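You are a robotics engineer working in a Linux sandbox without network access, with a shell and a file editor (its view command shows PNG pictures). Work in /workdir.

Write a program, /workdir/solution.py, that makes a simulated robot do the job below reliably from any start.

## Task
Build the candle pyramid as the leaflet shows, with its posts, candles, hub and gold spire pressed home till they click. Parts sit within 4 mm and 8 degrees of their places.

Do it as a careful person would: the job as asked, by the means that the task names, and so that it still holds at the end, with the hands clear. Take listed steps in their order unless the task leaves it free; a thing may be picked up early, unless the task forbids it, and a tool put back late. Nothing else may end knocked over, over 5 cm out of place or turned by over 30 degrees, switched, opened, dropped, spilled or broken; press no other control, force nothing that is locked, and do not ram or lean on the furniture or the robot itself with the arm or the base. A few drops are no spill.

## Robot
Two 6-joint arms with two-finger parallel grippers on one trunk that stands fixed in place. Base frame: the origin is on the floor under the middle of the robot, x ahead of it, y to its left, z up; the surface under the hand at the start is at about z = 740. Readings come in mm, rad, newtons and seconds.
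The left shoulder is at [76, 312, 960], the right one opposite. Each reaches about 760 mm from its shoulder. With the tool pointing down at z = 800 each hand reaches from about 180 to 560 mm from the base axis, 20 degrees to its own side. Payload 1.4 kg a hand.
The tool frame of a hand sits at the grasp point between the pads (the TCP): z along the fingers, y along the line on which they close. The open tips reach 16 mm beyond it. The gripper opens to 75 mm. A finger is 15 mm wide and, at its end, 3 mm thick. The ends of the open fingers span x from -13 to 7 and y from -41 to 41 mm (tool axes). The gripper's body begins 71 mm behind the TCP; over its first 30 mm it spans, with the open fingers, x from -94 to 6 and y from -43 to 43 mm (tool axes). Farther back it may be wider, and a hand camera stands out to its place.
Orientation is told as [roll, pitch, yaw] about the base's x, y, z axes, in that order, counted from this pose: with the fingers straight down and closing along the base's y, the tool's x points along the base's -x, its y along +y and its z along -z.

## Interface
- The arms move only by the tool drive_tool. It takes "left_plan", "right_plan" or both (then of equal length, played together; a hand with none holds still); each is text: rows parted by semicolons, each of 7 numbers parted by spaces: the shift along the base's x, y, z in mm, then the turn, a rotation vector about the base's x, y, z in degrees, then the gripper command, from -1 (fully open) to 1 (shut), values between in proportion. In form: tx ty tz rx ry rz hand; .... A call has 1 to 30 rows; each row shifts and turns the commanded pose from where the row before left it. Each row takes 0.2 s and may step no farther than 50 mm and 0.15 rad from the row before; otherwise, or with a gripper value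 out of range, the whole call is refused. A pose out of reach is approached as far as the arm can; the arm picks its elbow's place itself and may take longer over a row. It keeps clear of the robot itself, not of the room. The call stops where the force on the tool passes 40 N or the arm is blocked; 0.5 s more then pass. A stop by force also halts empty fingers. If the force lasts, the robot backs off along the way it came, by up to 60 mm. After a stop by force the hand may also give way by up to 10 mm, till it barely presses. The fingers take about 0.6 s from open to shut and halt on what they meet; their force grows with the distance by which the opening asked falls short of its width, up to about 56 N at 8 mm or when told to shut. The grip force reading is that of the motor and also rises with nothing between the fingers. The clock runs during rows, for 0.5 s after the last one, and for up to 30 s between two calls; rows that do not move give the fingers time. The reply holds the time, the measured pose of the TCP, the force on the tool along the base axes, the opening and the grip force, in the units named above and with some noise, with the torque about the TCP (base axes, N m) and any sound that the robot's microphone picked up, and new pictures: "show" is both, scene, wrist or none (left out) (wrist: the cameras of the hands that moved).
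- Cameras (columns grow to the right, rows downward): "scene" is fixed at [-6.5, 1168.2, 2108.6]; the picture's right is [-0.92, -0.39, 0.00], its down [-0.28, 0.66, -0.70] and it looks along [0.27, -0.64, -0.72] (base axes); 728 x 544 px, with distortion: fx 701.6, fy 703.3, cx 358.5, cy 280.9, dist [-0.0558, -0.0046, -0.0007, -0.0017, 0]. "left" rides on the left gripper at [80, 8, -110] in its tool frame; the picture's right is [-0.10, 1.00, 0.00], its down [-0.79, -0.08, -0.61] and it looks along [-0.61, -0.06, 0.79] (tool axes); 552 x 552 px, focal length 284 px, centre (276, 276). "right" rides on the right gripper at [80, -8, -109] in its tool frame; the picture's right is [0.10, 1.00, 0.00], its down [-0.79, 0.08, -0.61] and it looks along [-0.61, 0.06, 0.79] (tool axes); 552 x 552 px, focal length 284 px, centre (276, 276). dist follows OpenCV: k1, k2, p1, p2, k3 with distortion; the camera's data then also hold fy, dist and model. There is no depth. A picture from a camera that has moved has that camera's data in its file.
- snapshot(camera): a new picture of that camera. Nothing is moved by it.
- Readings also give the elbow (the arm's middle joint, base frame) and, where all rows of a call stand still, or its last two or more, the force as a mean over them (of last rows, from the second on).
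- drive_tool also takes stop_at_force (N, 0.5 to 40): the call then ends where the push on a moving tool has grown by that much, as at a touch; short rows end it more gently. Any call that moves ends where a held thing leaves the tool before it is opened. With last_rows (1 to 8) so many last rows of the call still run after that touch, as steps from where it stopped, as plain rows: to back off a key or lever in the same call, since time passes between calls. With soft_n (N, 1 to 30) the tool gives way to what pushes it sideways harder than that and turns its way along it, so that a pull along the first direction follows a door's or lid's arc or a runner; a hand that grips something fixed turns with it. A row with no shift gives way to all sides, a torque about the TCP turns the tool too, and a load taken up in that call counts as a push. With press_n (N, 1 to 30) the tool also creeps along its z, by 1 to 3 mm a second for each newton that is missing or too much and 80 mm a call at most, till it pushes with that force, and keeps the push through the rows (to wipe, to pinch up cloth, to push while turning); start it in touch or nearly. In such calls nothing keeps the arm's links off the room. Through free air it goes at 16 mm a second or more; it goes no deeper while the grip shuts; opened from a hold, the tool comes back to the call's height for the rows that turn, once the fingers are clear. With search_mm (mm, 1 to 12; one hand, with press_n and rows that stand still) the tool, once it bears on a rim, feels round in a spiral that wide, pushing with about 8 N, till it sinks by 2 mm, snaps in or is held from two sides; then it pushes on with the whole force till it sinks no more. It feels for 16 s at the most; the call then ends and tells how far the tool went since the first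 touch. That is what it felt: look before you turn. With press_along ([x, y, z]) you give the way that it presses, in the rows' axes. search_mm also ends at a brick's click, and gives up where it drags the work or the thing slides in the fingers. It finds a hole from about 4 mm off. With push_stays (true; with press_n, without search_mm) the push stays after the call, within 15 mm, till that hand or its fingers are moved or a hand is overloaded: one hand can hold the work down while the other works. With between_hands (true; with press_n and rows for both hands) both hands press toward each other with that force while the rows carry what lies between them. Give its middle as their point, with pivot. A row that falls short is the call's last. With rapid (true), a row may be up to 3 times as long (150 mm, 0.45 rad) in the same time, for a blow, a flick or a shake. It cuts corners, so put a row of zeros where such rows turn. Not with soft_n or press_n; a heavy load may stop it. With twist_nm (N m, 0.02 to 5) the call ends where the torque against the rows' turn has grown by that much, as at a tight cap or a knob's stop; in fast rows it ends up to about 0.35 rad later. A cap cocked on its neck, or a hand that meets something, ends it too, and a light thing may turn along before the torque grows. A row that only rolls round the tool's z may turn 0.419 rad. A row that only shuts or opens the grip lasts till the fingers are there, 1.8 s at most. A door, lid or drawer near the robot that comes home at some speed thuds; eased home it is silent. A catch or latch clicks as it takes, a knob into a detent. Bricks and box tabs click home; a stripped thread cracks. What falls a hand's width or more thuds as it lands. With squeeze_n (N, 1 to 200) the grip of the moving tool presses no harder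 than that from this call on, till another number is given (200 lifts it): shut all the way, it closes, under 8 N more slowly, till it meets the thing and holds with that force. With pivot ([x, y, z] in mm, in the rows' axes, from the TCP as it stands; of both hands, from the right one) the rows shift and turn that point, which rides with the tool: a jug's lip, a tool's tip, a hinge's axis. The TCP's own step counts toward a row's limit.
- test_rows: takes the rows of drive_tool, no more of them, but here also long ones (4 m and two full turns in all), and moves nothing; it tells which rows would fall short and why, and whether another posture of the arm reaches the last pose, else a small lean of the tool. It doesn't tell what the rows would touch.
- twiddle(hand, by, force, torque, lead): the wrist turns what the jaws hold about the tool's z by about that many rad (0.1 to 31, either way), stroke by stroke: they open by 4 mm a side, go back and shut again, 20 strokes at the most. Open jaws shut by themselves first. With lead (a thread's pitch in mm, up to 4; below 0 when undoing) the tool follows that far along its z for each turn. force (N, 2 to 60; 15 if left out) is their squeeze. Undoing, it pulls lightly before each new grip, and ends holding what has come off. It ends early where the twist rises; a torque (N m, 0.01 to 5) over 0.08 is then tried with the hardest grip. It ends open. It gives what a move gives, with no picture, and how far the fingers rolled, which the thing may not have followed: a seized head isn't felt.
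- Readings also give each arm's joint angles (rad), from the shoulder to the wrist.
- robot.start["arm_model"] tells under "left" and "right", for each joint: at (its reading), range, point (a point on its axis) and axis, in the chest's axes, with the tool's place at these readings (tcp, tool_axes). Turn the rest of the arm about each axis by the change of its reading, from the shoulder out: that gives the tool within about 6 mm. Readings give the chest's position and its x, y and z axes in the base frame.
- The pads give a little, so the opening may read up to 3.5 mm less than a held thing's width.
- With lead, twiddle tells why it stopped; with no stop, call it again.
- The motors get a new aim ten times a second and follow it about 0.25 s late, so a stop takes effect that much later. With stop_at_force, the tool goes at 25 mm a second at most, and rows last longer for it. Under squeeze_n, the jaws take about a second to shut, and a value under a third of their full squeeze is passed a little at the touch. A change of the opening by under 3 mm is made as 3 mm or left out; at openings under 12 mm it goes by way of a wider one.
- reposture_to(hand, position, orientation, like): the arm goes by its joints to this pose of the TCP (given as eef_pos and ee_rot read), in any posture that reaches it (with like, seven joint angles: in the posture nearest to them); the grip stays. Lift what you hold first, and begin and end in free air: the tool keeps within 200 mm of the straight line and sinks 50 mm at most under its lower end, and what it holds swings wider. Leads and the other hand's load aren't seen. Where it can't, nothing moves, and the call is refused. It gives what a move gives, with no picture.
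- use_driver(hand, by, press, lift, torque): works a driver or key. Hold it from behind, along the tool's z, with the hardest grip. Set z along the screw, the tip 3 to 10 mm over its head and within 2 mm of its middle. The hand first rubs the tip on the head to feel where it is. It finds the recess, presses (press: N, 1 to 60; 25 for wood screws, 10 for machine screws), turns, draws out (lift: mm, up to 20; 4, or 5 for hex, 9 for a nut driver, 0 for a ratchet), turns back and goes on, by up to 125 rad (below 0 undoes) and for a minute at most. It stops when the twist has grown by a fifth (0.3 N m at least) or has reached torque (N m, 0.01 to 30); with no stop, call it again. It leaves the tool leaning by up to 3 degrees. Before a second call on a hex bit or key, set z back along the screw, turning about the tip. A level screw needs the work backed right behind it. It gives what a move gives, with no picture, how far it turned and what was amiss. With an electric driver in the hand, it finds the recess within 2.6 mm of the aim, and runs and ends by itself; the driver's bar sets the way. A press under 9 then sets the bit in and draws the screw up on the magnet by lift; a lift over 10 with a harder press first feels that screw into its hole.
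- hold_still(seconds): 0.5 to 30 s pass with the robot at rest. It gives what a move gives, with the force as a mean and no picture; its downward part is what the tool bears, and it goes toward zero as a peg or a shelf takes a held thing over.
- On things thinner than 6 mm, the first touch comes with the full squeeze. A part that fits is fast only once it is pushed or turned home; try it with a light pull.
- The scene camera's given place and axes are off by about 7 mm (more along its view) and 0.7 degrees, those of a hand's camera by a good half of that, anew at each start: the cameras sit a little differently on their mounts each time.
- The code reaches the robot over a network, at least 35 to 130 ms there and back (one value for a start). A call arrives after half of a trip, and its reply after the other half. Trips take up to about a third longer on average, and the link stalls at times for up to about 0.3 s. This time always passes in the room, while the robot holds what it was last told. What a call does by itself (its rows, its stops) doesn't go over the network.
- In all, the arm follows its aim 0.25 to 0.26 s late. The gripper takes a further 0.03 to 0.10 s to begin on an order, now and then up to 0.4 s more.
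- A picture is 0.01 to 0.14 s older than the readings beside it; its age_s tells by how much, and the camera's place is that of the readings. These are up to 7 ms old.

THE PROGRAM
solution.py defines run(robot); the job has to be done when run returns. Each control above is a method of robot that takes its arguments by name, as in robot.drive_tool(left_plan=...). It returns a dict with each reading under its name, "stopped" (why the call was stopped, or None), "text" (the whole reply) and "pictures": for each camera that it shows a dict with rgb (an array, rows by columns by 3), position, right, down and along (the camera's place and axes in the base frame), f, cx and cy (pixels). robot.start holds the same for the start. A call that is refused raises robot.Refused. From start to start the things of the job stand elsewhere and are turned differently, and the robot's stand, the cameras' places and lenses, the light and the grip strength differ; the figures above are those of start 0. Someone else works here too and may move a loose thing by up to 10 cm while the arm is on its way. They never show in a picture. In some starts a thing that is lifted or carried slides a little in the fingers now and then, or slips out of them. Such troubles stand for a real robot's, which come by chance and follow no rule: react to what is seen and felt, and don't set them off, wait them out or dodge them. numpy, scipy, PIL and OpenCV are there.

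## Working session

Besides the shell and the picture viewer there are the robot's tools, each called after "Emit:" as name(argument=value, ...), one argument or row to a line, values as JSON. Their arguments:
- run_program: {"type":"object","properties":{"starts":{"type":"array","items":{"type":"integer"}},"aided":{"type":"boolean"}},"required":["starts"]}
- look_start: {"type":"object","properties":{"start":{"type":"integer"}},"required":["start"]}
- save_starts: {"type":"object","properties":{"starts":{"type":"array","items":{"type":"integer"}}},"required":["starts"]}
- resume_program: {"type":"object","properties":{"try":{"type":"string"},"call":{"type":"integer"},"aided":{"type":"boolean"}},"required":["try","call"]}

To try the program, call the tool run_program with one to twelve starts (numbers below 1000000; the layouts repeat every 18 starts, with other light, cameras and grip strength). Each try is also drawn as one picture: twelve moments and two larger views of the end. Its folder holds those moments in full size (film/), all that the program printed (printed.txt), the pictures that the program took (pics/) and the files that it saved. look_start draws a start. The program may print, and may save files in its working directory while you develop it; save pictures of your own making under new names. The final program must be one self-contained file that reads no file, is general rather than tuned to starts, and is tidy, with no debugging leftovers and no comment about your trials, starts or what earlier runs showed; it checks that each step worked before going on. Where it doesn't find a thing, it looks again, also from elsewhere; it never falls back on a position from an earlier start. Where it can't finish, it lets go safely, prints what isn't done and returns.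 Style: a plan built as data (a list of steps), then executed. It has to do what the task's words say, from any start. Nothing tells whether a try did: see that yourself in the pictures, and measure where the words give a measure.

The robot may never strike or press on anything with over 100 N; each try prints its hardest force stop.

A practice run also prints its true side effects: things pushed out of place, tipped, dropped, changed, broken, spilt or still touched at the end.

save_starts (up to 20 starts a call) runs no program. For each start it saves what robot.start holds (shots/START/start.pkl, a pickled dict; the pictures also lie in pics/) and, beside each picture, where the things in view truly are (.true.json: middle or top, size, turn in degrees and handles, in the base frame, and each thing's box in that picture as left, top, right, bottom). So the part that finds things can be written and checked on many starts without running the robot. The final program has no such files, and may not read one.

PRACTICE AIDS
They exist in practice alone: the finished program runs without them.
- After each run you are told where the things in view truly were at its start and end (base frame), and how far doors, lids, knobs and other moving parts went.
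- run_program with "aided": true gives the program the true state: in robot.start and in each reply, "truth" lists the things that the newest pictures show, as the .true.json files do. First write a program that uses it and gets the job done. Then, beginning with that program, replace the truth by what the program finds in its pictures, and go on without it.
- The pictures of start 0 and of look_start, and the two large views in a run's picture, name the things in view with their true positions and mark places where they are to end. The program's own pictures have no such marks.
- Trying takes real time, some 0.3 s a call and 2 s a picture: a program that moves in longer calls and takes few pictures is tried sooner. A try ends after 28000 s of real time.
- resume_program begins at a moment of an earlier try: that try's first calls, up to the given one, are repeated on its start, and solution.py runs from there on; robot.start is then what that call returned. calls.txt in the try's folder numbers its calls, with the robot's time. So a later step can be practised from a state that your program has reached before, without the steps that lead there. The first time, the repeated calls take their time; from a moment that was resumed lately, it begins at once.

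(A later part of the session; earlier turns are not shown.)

```bash
cd /workdir && ls -la src tmp && wc -l src/*.py && cat mk.sh && cat tmp/dev.py
```

```text
src:
total 112
drwxr-xr-x 2 agent agent  4096 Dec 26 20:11 .
drwxr-xr-x 8 agent agent  4096 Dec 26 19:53 ..
-rw-r--r-- 1 agent agent  2906 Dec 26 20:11 00_head.py
-rw-r--r-- 1 agent agent  4819 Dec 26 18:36 10_solid.py
-rw-r--r-- 1 agent agent  1485 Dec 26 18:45 15_colours.py
-rw-r--r-- 1 agent agent  5605 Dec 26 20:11 20_shapes.py
-rw-r--r-- 1 agent agent  8076 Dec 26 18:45 30_view.py
-rw-r--r-- 1 agent agent  5660 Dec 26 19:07 40_arm.py
-rw-r--r-- 1 agent agent  9887 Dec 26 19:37 50_world.py
-rw-r--r-- 1 agent agent  3719 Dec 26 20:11 55_find.py
-rw-r--r-- 1 agent agent  6702 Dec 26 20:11 60_sight.py
-rw-r--r-- 1 agent agent  8806 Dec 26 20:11 65_moves.py
-rw-r--r-- 1 agent agent  3775 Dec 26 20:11 70_grips.py
-rw-r--r-- 1 agent agent  4084 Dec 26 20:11 75_seat.py
-rw-r--r-- 1 agent agent 14721 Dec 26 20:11 80_build.py
-rw-r--r-- 1 agent agent  1171 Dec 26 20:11 90_plan.py

tmp:
total 26936
drwxr-xr-x 10 agent agent    4096 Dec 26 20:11 .
drwxr-xr-x  8 agent agent    4096 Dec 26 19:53 ..
drwxr-xr-x  2 agent agent    4096 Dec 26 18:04 005_start1
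drwxr-xr-x  2 agent agent    4096 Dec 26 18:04 005_start11
drwxr-xr-x  2 agent agent    4096 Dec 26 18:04 005_start15
drwxr-xr-x  2 agent agent    4096 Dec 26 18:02 005_start2
drwxr-xr-x  2 agent agent    4096 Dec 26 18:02 005_start6
drwxr-xr-x  2 agent agent    4096 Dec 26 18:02 005_start8
drwxr-xr-x  2 agent agent    4096 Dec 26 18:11 006_start6
drwxr-xr-x  2 agent agent    4096 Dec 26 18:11 006_start8
-rw-r--r--  1 agent agent    3311 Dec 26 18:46 P.json
-rw-r--r--  1 agent agent 2957060 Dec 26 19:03 a.png
-rw-r--r--  1 agent agent 3430728 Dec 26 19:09 a0.png
-rw-r--r--  1 agent agent 3415503 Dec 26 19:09 a6.png
-rw-r--r--  1 agent agent     915 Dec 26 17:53 an1.py
-rw-r--r--  1 agent agent 3080098 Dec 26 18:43 b.png
-rw-r--r--  1 agent agent    3105 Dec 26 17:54 base.py
-rw-r--r--  1 agent agent     727 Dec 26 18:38 bund.py
-rw-r--r--  1 agent agent   47324 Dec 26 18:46 bundle.pkl
-rw-r--r--  1 agent agent 1495114 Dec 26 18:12 c.png
-rw-r--r--  1 agent agent   48695 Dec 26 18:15 cams.pkl
-rw-r--r--  1 agent agent     262 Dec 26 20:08 ck.py
-rw-r--r--  1 agent agent 1210319 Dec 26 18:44 coldata.pkl
-rw-r--r--  1 agent agent    1689 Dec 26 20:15 d1.txt
-rw-r--r--  1 agent agent    1665 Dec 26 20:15 d2.txt
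-rw-r--r--  1 agent agent    6776 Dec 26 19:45 dev.py
-rw-r--r--  1 agent agent    2565 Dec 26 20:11 dry.py
-rw-r--r--  1 agent agent     399 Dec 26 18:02 dump.py
-rw-r--r--  1 agent agent    2231 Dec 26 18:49 e1.py
-rw-r--r--  1 agent agent     683 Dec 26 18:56 e2.py
-rw-r--r--  1 agent agent    4398 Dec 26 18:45 geom.py
-rw-r--r--  1 agent agent    2457 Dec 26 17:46 kin.py
-rw-r--r--  1 agent agent    1006 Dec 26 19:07 lib.py
-rw-r--r--  1 agent agent    1026 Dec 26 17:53 loc.py
-rw-r--r--  1 agent agent  166742 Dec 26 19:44 m.jpg
-rw-r--r--  1 agent agent 3869045 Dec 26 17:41 m0.png
-rw-r--r--  1 agent agent 3828534 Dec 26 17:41 m1.png
-rw-r--r--  1 agent agent    1237 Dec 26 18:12 m1.py
-rw-r--r--  1 agent agent 3750498 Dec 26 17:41 m2.png
-rw-r--r--  1 agent agent     424 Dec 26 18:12 m2.py
-rw-r--r--  1 agent agent     883 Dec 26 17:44 mg.py
-rw-r--r--  1 agent agent     716 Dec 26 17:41 mont.py
-rw-r--r--  1 agent agent    1610 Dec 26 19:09 o1
-rw-r--r--  1 agent agent     902 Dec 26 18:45 off.py
-rw-r--r--  1 agent agent    6640 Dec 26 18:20 old_gather.py
-rw-r--r--  1 agent agent    3615 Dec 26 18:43 rep.py
-rw-r--r--  1 agent agent    1465 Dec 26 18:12 side.py
-rw-r--r--  1 agent agent    4226 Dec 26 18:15 solid.py
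-rw-r--r--  1 agent agent    1110 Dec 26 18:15 t1.py
-rw-r--r--  1 agent agent    2379 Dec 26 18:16 t2.py
-rw-r--r--  1 agent agent    1846 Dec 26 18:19 t3.py
-rw-r--r--  1 agent agent     526 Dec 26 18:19 t4.py
-rw-r--r--  1 agent agent     896 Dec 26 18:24 t5.py
-rw-r--r--  1 agent agent    1220 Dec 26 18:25 t6.py
-rw-r--r--  1 agent agent    2664 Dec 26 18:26 t7.py
-rw-r--r--  1 agent agent    1663 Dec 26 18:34 t8.py
-rw-r--r--  1 agent agent     593 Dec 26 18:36 t9.py
-rw-r--r--  1 agent agent     531 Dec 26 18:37 u1.py
-rw-r--r--  1 agent agent    2139 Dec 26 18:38 u2.py
-rw-r--r--  1 agent agent     223 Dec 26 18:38 u3.py
-rw-r--r--  1 agent agent    3246 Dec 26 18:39 u4.py
-rw-r--r--  1 agent agent    1938 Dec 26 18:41 u5.py
-rw-r--r--  1 agent agent     322 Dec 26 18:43 u6.py
-rw-r--r--  1 agent agent    1040 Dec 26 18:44 u7.py
-rw-r--r--  1 agent agent    1051 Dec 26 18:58 u8.py
-rw-r--r--  1 agent agent     304 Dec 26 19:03 u9.py
-rw-r--r--  1 agent agent     909 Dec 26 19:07 v1.py
-rw-r--r--  1 agent agent    8030 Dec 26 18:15 vis.py
-rw-r--r--  1 agent agent    3417 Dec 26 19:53 x1.py
-rw-r--r--  1 agent agent     842 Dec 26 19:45 x2.py
-rw-r--r--  1 agent agent     482 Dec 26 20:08 x3.py
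-rw-r--r--  1 agent agent    1248 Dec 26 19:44 zoom.py
  101 src/00_head.py
  100 src/10_solid.py
   19 src/15_colours.py
  102 src/20_shapes.py
  147 src/30_view.py
  111 src/40_arm.py
  200 src/50_world.py
   58 src/55_find.py
  148 src/60_sight.py
  178 src/65_moves.py
   79 src/70_grips.py
   90 src/75_seat.py
  299 src/80_build.py
   29 src/90_plan.py
 1661 total
#!/bin/bash
# mk.sh N : development build that does N steps
cd /workdir; cat src/*.py tmp/dev.py > solution.py; echo "STEPS = ${1:-99}" >> solution.py; python -m py_compile solution.py; rm -rf __pycache__


# ======== development harness
import pickle, time, os, glob, functools, traceback, sys
np.set_printoptions(linewidth=220, suppress=True, precision=2)
LOG = open('out.txt', 'w'); T0 = time.time(); ST = {'calls': 0, 'time': 0, 'depth': 0, 'pic': 0, 'truth': []}
def note(*a): print('%3d %4d %4d' % (ST['calls'], ST['time'], time.time() - T0), ' ' * ST['depth'], *a, file=LOG, flush=True)
def brief(x):
    if isinstance(x, Arm): return x.name
    if isinstance(x, Body): return x.kind.name if x.kind else '?'
    if isinstance(x, Kind): return x.name
    if isinstance(x, Step): return x.kind.name
    if isinstance(x, np.ndarray) and x.shape == (4, 4):
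        z = x[:3, 2]; return '<%.1f %.1f %.1f p%d h%d>' % (*x[:3, 3], np.degrees(np.arccos(min(1, abs(z[2])))), np.degrees(np.arctan2(x[0, 1] * -1, x[1, 1])))
    if isinstance(x, (float, np.floating)): return '%.2f' % x
    if isinstance(x, (int, str, bool, np.bool_)) or x is None: return str(x)
    if isinstance(x, tuple) and len(x) < 7: return '(' + ' '.join(map(brief, x)) + ')'
    return ''
def trace(cls, name, after=None):
    f = getattr(cls, name)
    @functools.wraps(f)
    def g(self, *a, **k):
        if after is None: note(name, *map(brief, a))
        ST['depth'] += 1
        try: r = f(self, *a, **k)
        finally: ST['depth'] -= 1
        if after: note(name, *after(self, r, *a, **k))
        return r
    setattr(cls, name, g)
class Spy:
    def __init__(s, robot): s.robot, s.start, s.Refused = robot, robot.start, robot.Refused
    def __getattr__(s, n):
        def call(**k):
            r = getattr(s.robot, n)(**k); ST['calls'] += 1; ST['time'] = r.get('time', ST['time'])
            if 'left_eef_pos' in r: ST['last'] = (r['time'], r['left_eef_pos'], r['right_eef_pos'])
            extra = [l for l in r['text'].split('\n') if l and not l.startswith(('time', 'left_', 'right_', 'chest', 'picture')) and 'joints allow' not in l]
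            if extra and n != 'snapshot': note('!!', ' / '.join(extra)[:400])
            if 'truth' in r and r.get('pictures'): ST['truth'] = r['truth']
            return r
        return call
def tip(arm):
    b = arm.load
    return carry(b.pose(), (0, 0, b.solid.skin[:, 2].min())) if b else arm.pose()[:3, 3]
def off(self, arm):
    if not arm.load or 'seat' not in ST: return ''
    host, seat = ST['seat']; T = host.pose() @ seat; d = tip(arm) - carry(T, (0, 0, arm.load.solid.skin[:, 2].min()))
    return 'OFF %s tilt %.1f' % (d, np.degrees(np.arccos(min(1, arm.load.pose()[2, 2]))))
TRUE = {'pyramid base': (BASE, 32), 'turntable': (TURNTABLE, 81), 'little fir': (FIR, 27), 'little toadstool': (TOADSTOOL, 20.5), 'turned post': (POST, 63.5), 'red candle': (CANDLE, 35), 'fan hub': (HUB, 16)}
_look = Sight.look
def look(self, arm, *needed):
    pic = self.picture; keep = []
    self.picture = lambda a: keep.append(pic(a)) or keep[-1]
    try: return _look(self, arm, *needed)
    finally:
        del self.picture
        v = keep[0]; self.world.arrange(v); im = cv2.resize(v.rgb.astype('u1')[:, :, ::-1], None, fx=2, fy=2, interpolation=cv2.INTER_CUBIC)
        for b in self.world.parts + arm.fingers:
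            for p in v.outline(b.solid, b.pose())[1]: cv2.circle(im, tuple(int(x) for x in ((p + .5) * 2 - .5) * 16), 12, (255, 0, 255), -1, cv2.LINE_AA, 4)
        cv2.imwrite('v%04d.jpg' % ST['calls'], im[::-1, ::-1][330:])
        pickle.dump((v.rgb.astype('u1'), arm.name, v.pose, arm.pose(), arm.gap, [(b.kind.name, b.pose(), self.quality.get(b), b is arm.load) for b in self.world.parts], ST['truth']), open('p%04d.pkl' % ST['calls'], 'wb'))
        q = self.quality; show = list(needed) + [b for b in q if b not in needed and b.kind and (b.kind is BASE or q[b][0] < SURE and q[b][1] > 30)]
        note('look', arm.name, ' '.join('%s %.2f/%d' % (b.kind.name[:6], *q.get(b, (0, 0))) for b in show), off(self, arm), 'hand %s' % arm.load.local[:3, 3] if arm.load else '')
Sight.look = look
for n in ('take', 'pick', 'let_go', 'spin_rotor', 'fit_part', 'sink', 'search', 'pass_on', 'recover'):
    if hasattr(Builder, n): trace(Builder, n)
_insert = Builder.insert
def insert(self, arm, host, seat, *a):
    ST['seat'] = host, seat; note('insert')
    try: return _insert(self, arm, host, seat, *a)
    finally: ST.pop('seat')
Builder.insert = insert
trace(Builder, 'misfit', lambda s, r, *a: ('%.2f mm %.1f deg' % (r[0], r[1] / DEG),))
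trace(Builder, 'spin_plan', lambda s, r, *a: (brief(r),))
trace(Sight, 'locate', lambda s, r, v, b, **k: (b.kind.name, r, brief(b.pose()) if r else ''))
trace(Sight, 'mend', lambda s, r, v, b: (b.kind.name, s.quality.get(b), brief(b.pose())))
trace(Moves, 'travel', lambda s, r, arm, T: (arm.name, brief(T), gap_between(T, arm.pose())[:3], 'q3 %.2f' % arm.angles[2]))
trace(Moves, 'line', lambda s, r, arm, *T, **k: (brief(T[-1]), 'err', gap_between(T[-1], arm.pose())[:3], 'F', arm.force, off(s, arm)))
trace(Moves, 'push', lambda s, r, arm, f, *a: (f, 'F', arm.force, 'gap', arm.gap, off(s, arm)))
trace(Moves, 'grip', lambda s, r, arm, o: (brief(o), 'gap', arm.gap, 'F', arm.force))
class Pack(pickle.Pickler):
    def persistent_id(s, o):
        if isinstance(o, (Kind, Solid, Step)): return next(i for i, x in enumerate(shared()) if x is o)
        if isinstance(o, Spy): return 'robot'
        if isinstance(o, type) and o.__name__ in CLASSES: return o.__name__
class Unpack(pickle.Unpickler):
    def persistent_load(s, i): return s.robot if i == 'robot' else globals()[i] if isinstance(i, str) else shared()[i]
CLASSES = 'Builder World Arm Body Sight Moves'.split()
def shared():
    kinds = [BASE, POST_RACK, VANE_RACK, TURNTABLE, FIR, TOADSTOOL, POST, CANDLE, CROWN, HUB, VANE, SPIRE]
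    return kinds + [k.solid for k in kinds] + FINGERS + [PALM] + PLAN
def key(last): return '%.1f_%s' % (last[0], '_'.join('%.0f' % x for x in (*last[1], *last[2])))
def checkpoint(b, index):
    a = b.active; b.moves.send(a, [a.command])
    with open('ck_%s.pkl' % key(ST['last']), 'wb') as f: Pack(f).dump((b, index, ST['calls']))
    note('CHECKPOINT before step', index, 'call', ST['calls'], 'real %d s' % (time.time() - T0))
def begin(robot):
    robot = Spy(robot); st = robot.start
    if st.get('time', 0) > 1:
        f = sorted(glob.glob('/workdir/runs/*/ck_%s.pkl' % key((st['time'], st['left_eef_pos'], st['right_eef_pos']))))[-1]
        u = Unpack(open(f, 'rb')); u.robot = robot; b, index, ST['calls'] = u.load(); return b, index
    return Builder(robot), -1
def run(robot):
    b, first = begin(robot)
    try:
        if first < 0: b.survey(); first = 0; checkpoint(b, 0)
        for i in range(first, min(len(PLAN), first + STEPS)):
            b.fit_part(PLAN[i]); checkpoint(b, i + 1)
    except Exception:
        note(traceback.format_exc()); print(traceback.format_exc()[-300:])
```

```bash
cd /workdir && cat src/00_head.py src/10_solid.py src/15_colours.py src/20_shapes.py
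```

```text
"""Builds the candle pyramid of the leaflet with two arms.

Every part is a small solid model that is fitted to the edges in the hand cameras' pictures. One
Kalman filter holds the places of all parts and the errors of both arms. The job is the list PLAN:
each step finds its part, picks it, sets it in its seat and checks that it sits.
Lengths are in mm, angles in rad unless a name says otherwise, poses are 4 x 4 matrices.
"""
from contextlib import suppress
from functools import cache

import cv2
import numpy as np
from scipy.linalg import block_diag
from scipy.spatial import ConvexHull, cKDTree

TABLE = 740.0
UP = np.array([0.0, 0.0, 1.0])
DEG = np.pi / 180
HANDS = ("left", "right")
OTHER_HAND = {"left": "right", "right": "left"}


# ---------------------------------------------------------------- poses

def turn(vector):
    return cv2.Rodrigues(np.asarray(vector, float))[0]


def turn_vector(R):
    skew = np.array([R[2, 1] - R[1, 2], R[0, 2] - R[2, 0], R[1, 0] - R[0, 1]]) / 2
    sine, cosine = np.linalg.norm(skew), (np.trace(R) - 1) / 2
    if sine < 1e-6:
        return skew if cosine > 0 else cv2.Rodrigues(np.array(R))[0].ravel()
    return skew * np.arctan2(sine, cosine) / sine


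def pose(position=(0, 0, 0), R=None):
    T = np.eye(4)
    T[:3, 3] = position
    if R is not None:
        T[:3, :3] = R
    return T


def at(x, y, z, yaw=0.0):
    return pose((x, y, z), turn(UP * yaw))


def inverse(T):
    return pose(-T[:3, :3].T @ T[:3, 3], T[:3, :3].T)


def carry(T, points):
    return np.asarray(points, float) @ T[:3, :3].T + T[:3, 3]


def shifted(T, shift):
    return pose(T[:3, 3] + shift, T[:3, :3])


def nudge(six):
    """The pose of a small shift (first three) and turn (last three)."""
    return pose(six[:3], turn(six[3:]))


def gap_between(A, B):
    """Shift and turn from pose A to pose B, in the base frame's axes."""
    return np.r_[B[:3, 3] - A[:3, 3], turn_vector(B[:3, :3] @ A[:3, :3].T)]


def moved(T, six):
    return pose(T[:3, 3] + six[:3], turn(six[3:]) @ T[:3, :3])


def adjoint(T):
    """Takes a small shift and turn, told in the frame T, to the frame that T is told in."""
    R = T[:3, :3]
    return np.block([[R, np.cross(T[:3, 3], R.T).T], [np.zeros((3, 3)), R]])


def tool_at(position, pitch, yaw=0.0, roll=0.0):
    """A tool pose; with no pitch the fingers point down, with a negative one forward."""
    return pose(position, turn(UP * yaw) @ turn((0, pitch, 0)) @ turn((roll, 0, 0)) @ np.diag([-1.0, 1.0, -1.0]))


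def heading(T):
    return np.arctan2(T[1, 0], T[0, 0])


def wrap(angle, period=2 * np.pi):
    return (angle + period / 2) % period - period / 2


def ring(radius, count, first=0.0):
    angles = first + 2 * np.pi * np.arange(count) / count
    return radius * np.c_[np.cos(angles), np.sin(angles)]


def unit(vectors):
    return vectors / np.maximum(np.linalg.norm(vectors, axis=-1, keepdims=True), 1e-9)


# ---------------------------------------------------------------- solid models

ROOM, CLOTH, WALNUT, CHERRY, MAPLE, BRASS, RED, GREEN, WHITE, HOLE, STEEL, GRIPPER = range(12)
FACES = 26


class Solid:
    """Convex pieces that rays are cast at, with points along the edges that may show in a picture."""

    def __init__(self):
        self.planes, self.corners, self.materials = [], [], []
        self.points, self.tangents, self.cones, self.skin = [], [], [], []

    def piece(self, material, corners):
        corners = np.asarray(corners, float)
        hull = ConvexHull(corners)
        planes = np.unique(hull.equations.round(5), axis=0)
        self.skin += list(corners[hull.simplices])
        self.planes.append(planes[np.arange(FACES) % len(planes)])
        low, high = corners.min(0), corners.max(0)
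        self.corners.append([np.where([k & 1, k & 2, k & 4], high, low) for k in range(8)])
        self.materials.append(material)
        return self

    def line(self, a, b):
        a, b = np.asarray(a, float), np.asarray(b, float)
        length = np.linalg.norm(b - a)
        count = int(max(2, round(length / (2.5 if length < 40 else 5))))
        self.points += [a + (b - a) * (k + 0.5) / count for k in range(count)]
        self.tangents += [(b - a) / length] * count

    def slab(self, material, bottom, top):
        """A convex body between two like outlines."""
        self.piece(material, np.vstack([bottom, top]))
        for k in range(len(bottom)):
            self.line(bottom[k - 1], bottom[k])
            self.line(top[k - 1], top[k])
            if np.linalg.norm(np.subtract(top[k], bottom[k])) > 4:
                self.line(bottom[k], top[k])
        return self

    def prism(self, material, outline, low, high, place=np.eye(4)):
        bottom, top = (carry(place, np.c_[outline, [z] * len(outline)]) for z in (low, high))
        return self.slab(material, bottom, top)

    def block(self, material, x, y, z, place=np.eye(4)):
        outline = [(x[0], y[0]), (x[1], y[0]), (x[1], y[1]), (x[0], y[1])]
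        return self.prism(material, outline, z[0], z[1], place)

    def lathe(self, material, profile, centre=(0, 0)):
        """A turned body; the profile lists (height, radius) from below."""
        middle = np.r_[centre, 0.0]
        for (z0, r0), (z1, r1) in zip(profile, profile[1:]):
            if z1 <= z0:
                continue
            sides = 24 if max(r0, r1) > 14 else 12
            rims = [np.c_[ring(r * (1 + 3.3 / sides ** 2), sides), [z] * sides] for z, r in ((z0, r0), (z1, r1))]
            self.piece(material, np.vstack(rims) + middle)
            count = int(max(1, round((z1 - z0) / 2.5)))
            if z1 - z0 > 1.4:
                self.cones += [(*centre, z0 + (z1 - z0) * s, r0 + (r1 - r0) * s, (r1 - r0) / (z1 - z0))
                               for s in (np.arange(count) + 0.5) / count]
        for z, r in profile:
            around = ring(1.0, int(np.clip(2.4 * r, 10, 64)))
            self.points += list(middle + np.c_[r * around, [z] * len(around)])
            self.tangents += list(np.c_[-around[:, 1], around[:, 0], 0 * around[:, 0]])
        return self

    def hole(self, radius, height, centre=(0, 0)):
        return self.lathe(HOLE, [(height - 0.1, radius), (height + 0.05, radius)], centre)

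    def done(self, grain=3.0):
        """Packs the lists, and covers the surface with points about a grain apart."""
        for name in ("planes", "corners", "materials", "points", "tangents", "cones"):
            setattr(self, name, np.array(getattr(self, name)))
        skin = []
        for a, b, c in self.skin:
            count = int(max(np.linalg.norm([b - a, c - b, a - c], axis=1)) / grain * 1.5) + 1
            high, low = np.tril_indices(count + 1)
            skin.append(a + np.outer(high / count, b - a) + np.outer(low / count, c - b))
        skin = np.vstack(skin)
        self.skin = skin[np.unique((skin // grain) @ (1, 1e3, 1e6), return_index=True)[1]]
        return self

    def edges(self, eye):
        """Points and directions of the sharp edges and of the outlines as seen from the eye."""
        if not len(self.cones):
            return self.points, self.tangents
        x, y, z, r, slope = self.cones.T
        toward = np.arctan2(eye[1] - y, eye[0] - x)
        cosine = (r + slope * (eye[2] - z)) / np.hypot(eye[0] - x, eye[1] - y)
        points, tangents = [self.points], [self.tangents]
        for side in (1, -1):
            angle = toward + side * np.arccos(np.clip(cosine, -1, 1))
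            c, s, shows = np.cos(angle), np.sin(angle), np.abs(cosine) < 1
            points.append(np.c_[x + r * c, y + r * s, z][shows])
            tangents.append(unit(np.c_[slope * c, slope * s, np.ones_like(c)])[shows])
        return np.vstack(points), np.vstack(tangents)



# For each material: weight, mean and spread of its usual (redness, yellowness, brightness) in light and shade.
COLOURS = {
    ROOM: [(0.6, (0.04, 0.02, -0.3), (0.08, 0.08, 0.6)), (0.4, (0.25, 0.27, -0.2), (0.25, 0.25, 0.6))],
    CLOTH: [(0.9, (0.0, 0.0, -0.05), (0.03, 0.035, 0.27)), (0.12, (0.2, 0.2, -0.2), (0.35, 0.35, 0.7))],
    WALNUT: [(0.5, (0.31, 0.22, -0.35), (0.05, 0.06, 0.2)), (0.45, (0.37, 0.29, -0.8), (0.06, 0.07, 0.45)),
             (0.08, (0.13, 0.07, 0.0), (0.07, 0.06, 0.35))],
    CHERRY: [(0.6, (0.44, 0.38, -0.25), (0.05, 0.07, 0.2)), (0.4, (0.52, 0.5, -0.9), (0.07, 0.09, 0.35))],
    MAPLE: [(0.5, (0.16, 0.28, 0.19), (0.05, 0.06, 0.18)), (0.45, (0.28, 0.39, -0.35), (0.06, 0.07, 0.27)),
            (0.05, (0.08, 0.12, 0.45), (0.05, 0.06, 0.15))],
    BRASS: [(0.55, (0.35, 0.81, -0.4), (0.1, 0.2, 0.38)), (0.45, (0.59, 1.44, -1.2), (0.11, 0.26, 0.35))],
    RED: [(0.5, (0.85, 0.09, -0.6), (0.24, 0.06, 0.4)), (0.5, (1.23, 0.17, -1.04), (0.1, 0.08, 0.26))],
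    GREEN: [(1.0, (-0.42, 0.48, -0.89), (0.08, 0.09, 0.27))],
    WHITE: [(0.75, (0.07, 0.05, 0.39), (0.03, 0.04, 0.15)), (0.25, (0.09, 0.1, -0.2), (0.04, 0.05, 0.3))],
    HOLE: [(0.7, (0.4, 0.3, -1.75), (0.18, 0.18, 0.45)), (0.3, (1.38, 0.12, -2.0), (0.25, 0.1, 0.35))],
    STEEL: [(0.5, (0.12, 0.08, -0.2), (0.08, 0.08, 0.45)), (0.5, (0.37, 0.35, -0.86), (0.08, 0.13, 0.25))],
    GRIPPER: [(0.65, (0.09, 0.06, -1.04), (0.05, 0.05, 0.28)), (0.35, (0.06, 0.03, -0.4), (0.04, 0.05, 0.5))],
}


# ---------------------------------------------------------------- the kit

BASE_TOP, WASHER_TOP, DISC_TOP, POST_TOP, SHAFT_TOP, HUB_TOP = 19.6, 22.8, 7.6, 126.2, 149.7, 23.6
HOLES, CUPS, PEGS = ring(66.2, 3), ring(88.0, 3, 60 * DEG), ring(31.0, 3, 60 * DEG)
SLOT = 20.0


def base_solid():
    solid = Solid().prism(WALNUT, ring(115, 6), 0, BASE_TOP)
    for hole, cup in zip(HOLES, CUPS):
        solid.hole(4.1, BASE_TOP, hole)
        solid.lathe(BRASS, [(BASE_TOP, 16.3), (21.2, 16.3), (21.2, 10.3), (32.5, 10.3)], cup)
    return solid.lathe(BRASS, [(BASE_TOP, 8), (WASHER_TOP, 8)]).lathe(STEEL, [(WASHER_TOP, 2.5), (62, 2.5), (64, 1)])


def turntable_solid():
    solid = Solid().lathe(WHITE, [(0, 46), (DISC_TOP, 46)])
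    for peg in PEGS:
        solid.lathe(MAPLE, [(DISC_TOP, 2.3), (13.7, 2.3), (14.7, 1.3)], peg)
    return solid.lathe(MAPLE, [(DISC_TOP, 8.9), (51.5, 8.9), (57.8, 6.1), (SHAFT_TOP, 6.1), (SHAFT_TOP, 3.9),
                               (161, 3.9), (162, 2.9)])


def crown_solid():
    solid = Solid()
    outline = [(0, 0), (11.7, -20.2), (69.7, -11.7), (78.2, -5.4), (78.2, 5.4), (69.7, 11.7), (11.7, 20.2)]
    for k, hole in enumerate(HOLES):
        solid.prism(WALNUT, outline, 0, 10, at(0, 0, 0, k * 120 * DEG)).hole(3.8, 10, hole)
    return solid.hole(7.4, 10)


def hub_solid():
    solid = Solid().lathe(RED, [(0, 28.6), (HUB_TOP, 28.6)]).lathe(MAPLE, [(HUB_TOP, 2.9), (31, 2.9), (32, 1.9)])
    for k in range(6):
        solid.block(HOLE, (SLOT - 5.2, SLOT + 5.2), (-2.7, 2.7), (HUB_TOP - 0.1, HUB_TOP + 0.05), at(0, 0, 0, k * 60 * DEG))
    return solid


def vane_solid():
    blade = [(11.8, -6), (70.4, -21.2), (81.8, -12.3), (81.8, 12.3), (70.4, 21.2), (11.8, 6)]
    solid = Solid().block(MAPLE, (-9.2, 12.3), (-4.8, 4.8), (0, 15.6)).block(MAPLE, (-4.5, 4.5), (-2, 2), (-18, 0))
    return solid.prism(MAPLE, blade, -0.9, 0.9, pose((0, 0, 9.9), turn((34 * DEG, 0, 0))))


def finger_solid(side):
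    """A finger, by its cross sections: place along the tool, far and near edge, inner and outer face."""
    sections = [(16, -3.7, 6.5, 0, 2.8), (4, -14.8, 6.5, 0, 4.9), (-12, -29.2, 7, 0.8, 7.5), (-32, -46.7, 7, 1.9, 16),
                (-48, -52, 6.5, 1.5, 20), (-60, -94, 7, 2, 24), (-68, -94, 7, 2, 24)]
    rims = [np.array([(far, inner, z), (near, inner, z), (near, outer, z),
                      (far, inner + max(2, (outer - inner) * (0.6 if z > -50 else 1)), z)]) * (1, side, 1)
            for z, far, near, inner, outer in sections]
    solid = Solid()
    for k, pair in enumerate(zip(rims, rims[1:])):
        solid.slab(GRIPPER, *pair) if k < 3 else solid.piece(GRIPPER, np.vstack(pair))
    return solid


FINGERS = [finger_solid(side).done(4) for side in (1, -1)]
PALM = Solid().block(GRIPPER, (-80, 7), (-43, 43), (-88, -62)).lathe(GRIPPER, [(-260, 36), (-88, 30)], (-44, 0)).done(9)
CAMERA = Solid().block(GRIPPER, (66, 108), (-24, 24), (-142, -98)).block(GRIPPER, (0, 70), (-14, 14), (-142, -112)).done(8)


class Kind:
    """A kind of thing.

    period: the turn about its axis after which it looks the same (0: any turn)
    holds: where the fingertips may lie on it, as (forward, height), the best first
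    width: across the fingers; headings: from how many sides it can be gripped
    rims: at which heights over its seat it may catch on its way down; click: whether it is pressed home
    """

    def __init__(self, name, solid, period=0.0, holds=(), width=0.0, headings=36, rims=(0.0,), click=False):
        self.name, self.solid, self.period = name, solid.done(), period * DEG
        self.holds, self.width, self.headings, self.rims, self.click = holds, width, headings, rims, click
        self.foot = UP * self.solid.skin[:, 2].min()


BASE = Kind("base", base_solid(), 120)
POST_RACK = Kind("post rack", Solid().block(CHERRY, (-51.9, 51.9), (-80, 80), (0, 17.9)), 360)
VANE_RACK = Kind("vane rack", Solid().block(CHERRY, (-22.1, 46.3), (-137.7, 137.7), (0, 22.9)), 360)
TURNTABLE = Kind("turntable", turntable_solid(), 120, [(0, 85), (0, 100), (0, 120)], 12, rims=[42])
FIR = Kind("fir", Solid().lathe(MAPLE, [(0, 10.1), (9.8, 10.1)]).lathe(
    GREEN, [(9.8, 11.9), (22.8, 7.1), (22.8, 10.1), (35.8, 5), (35.8, 7.7), (54, 0.6)]), 0, [(0, 4.5)], 24, rims=[7])
TOADSTOOL = Kind("toadstool", Solid().lathe(MAPLE, [(0, 10.1), (9.6, 10.1)]).lathe(WHITE, [(9.6, 7), (27.6, 5.6)]).lathe(
    RED, [(27.6, 12.5), (32.6, 11.3), (37.7, 7.8), (41, 1)]), 0, [(0, 17)], 25, rims=[7])
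POST = Kind("post", Solid().lathe(MAPLE, [
    (-9, 2.9), (-8, 3.9), (0, 3.9), (0, 9), (16.7, 9), (23.3, 6.2), (49, 7.6), (99, 6.1), (108.7, 7.4), (POST_TOP, 7.4),
    (POST_TOP, 3), (136, 3), (137, 2)]), 0, [(0, 55), (0, 72), (0, 102)], 15, rims=[9], click=True)
CANDLE = Kind("candle", Solid().lathe(RED, [(0, 6.8), (63.7, 6.8), (70, 3)]).lathe(STEEL, [(70, 0.7), (78, 0.7)]), 0, [(0, 32), (0, 44)], 13.6,
              rims=[11], click=True)
CROWN = Kind("crown plate", crown_solid(), 120, [(42, 2.5)], 32, 3, rims=[27, 11])
HUB = Kind("hub", hub_solid(), 60, [(0, 5)], 57, rims=[12], click=True)
VANE = Kind("vane", vane_solid(), 360, [(3, 3.5)], 9.6, 1, rims=[18])
SPIRE = Kind("spire", Solid().lathe(BRASS, [
    (0, 7.6), (10.4, 7.6), (15, 4.4), (22, 7.6), (27.7, 7.9), (32.2, 5.2), (34.6, 2.9), (48.7, 1)]), 0, [(0, 19)], 15.6,
    rims=[8], click=True)

RACKS = {POST_RACK: [(POST, at(30, y, 17.9)) for y in (-55, 0, 55)] + [(CANDLE, at(-30, y, 6)) for y in (-55, 0, 55)],
         VANE_RACK: [(VANE, at(0, 46 * k - 115, 23.6)) for k in range(6)]}
LOOSE = [BASE, VANE_RACK, POST_RACK, CROWN, TURNTABLE, HUB, FIR, FIR, TOADSTOOL, SPIRE]
```

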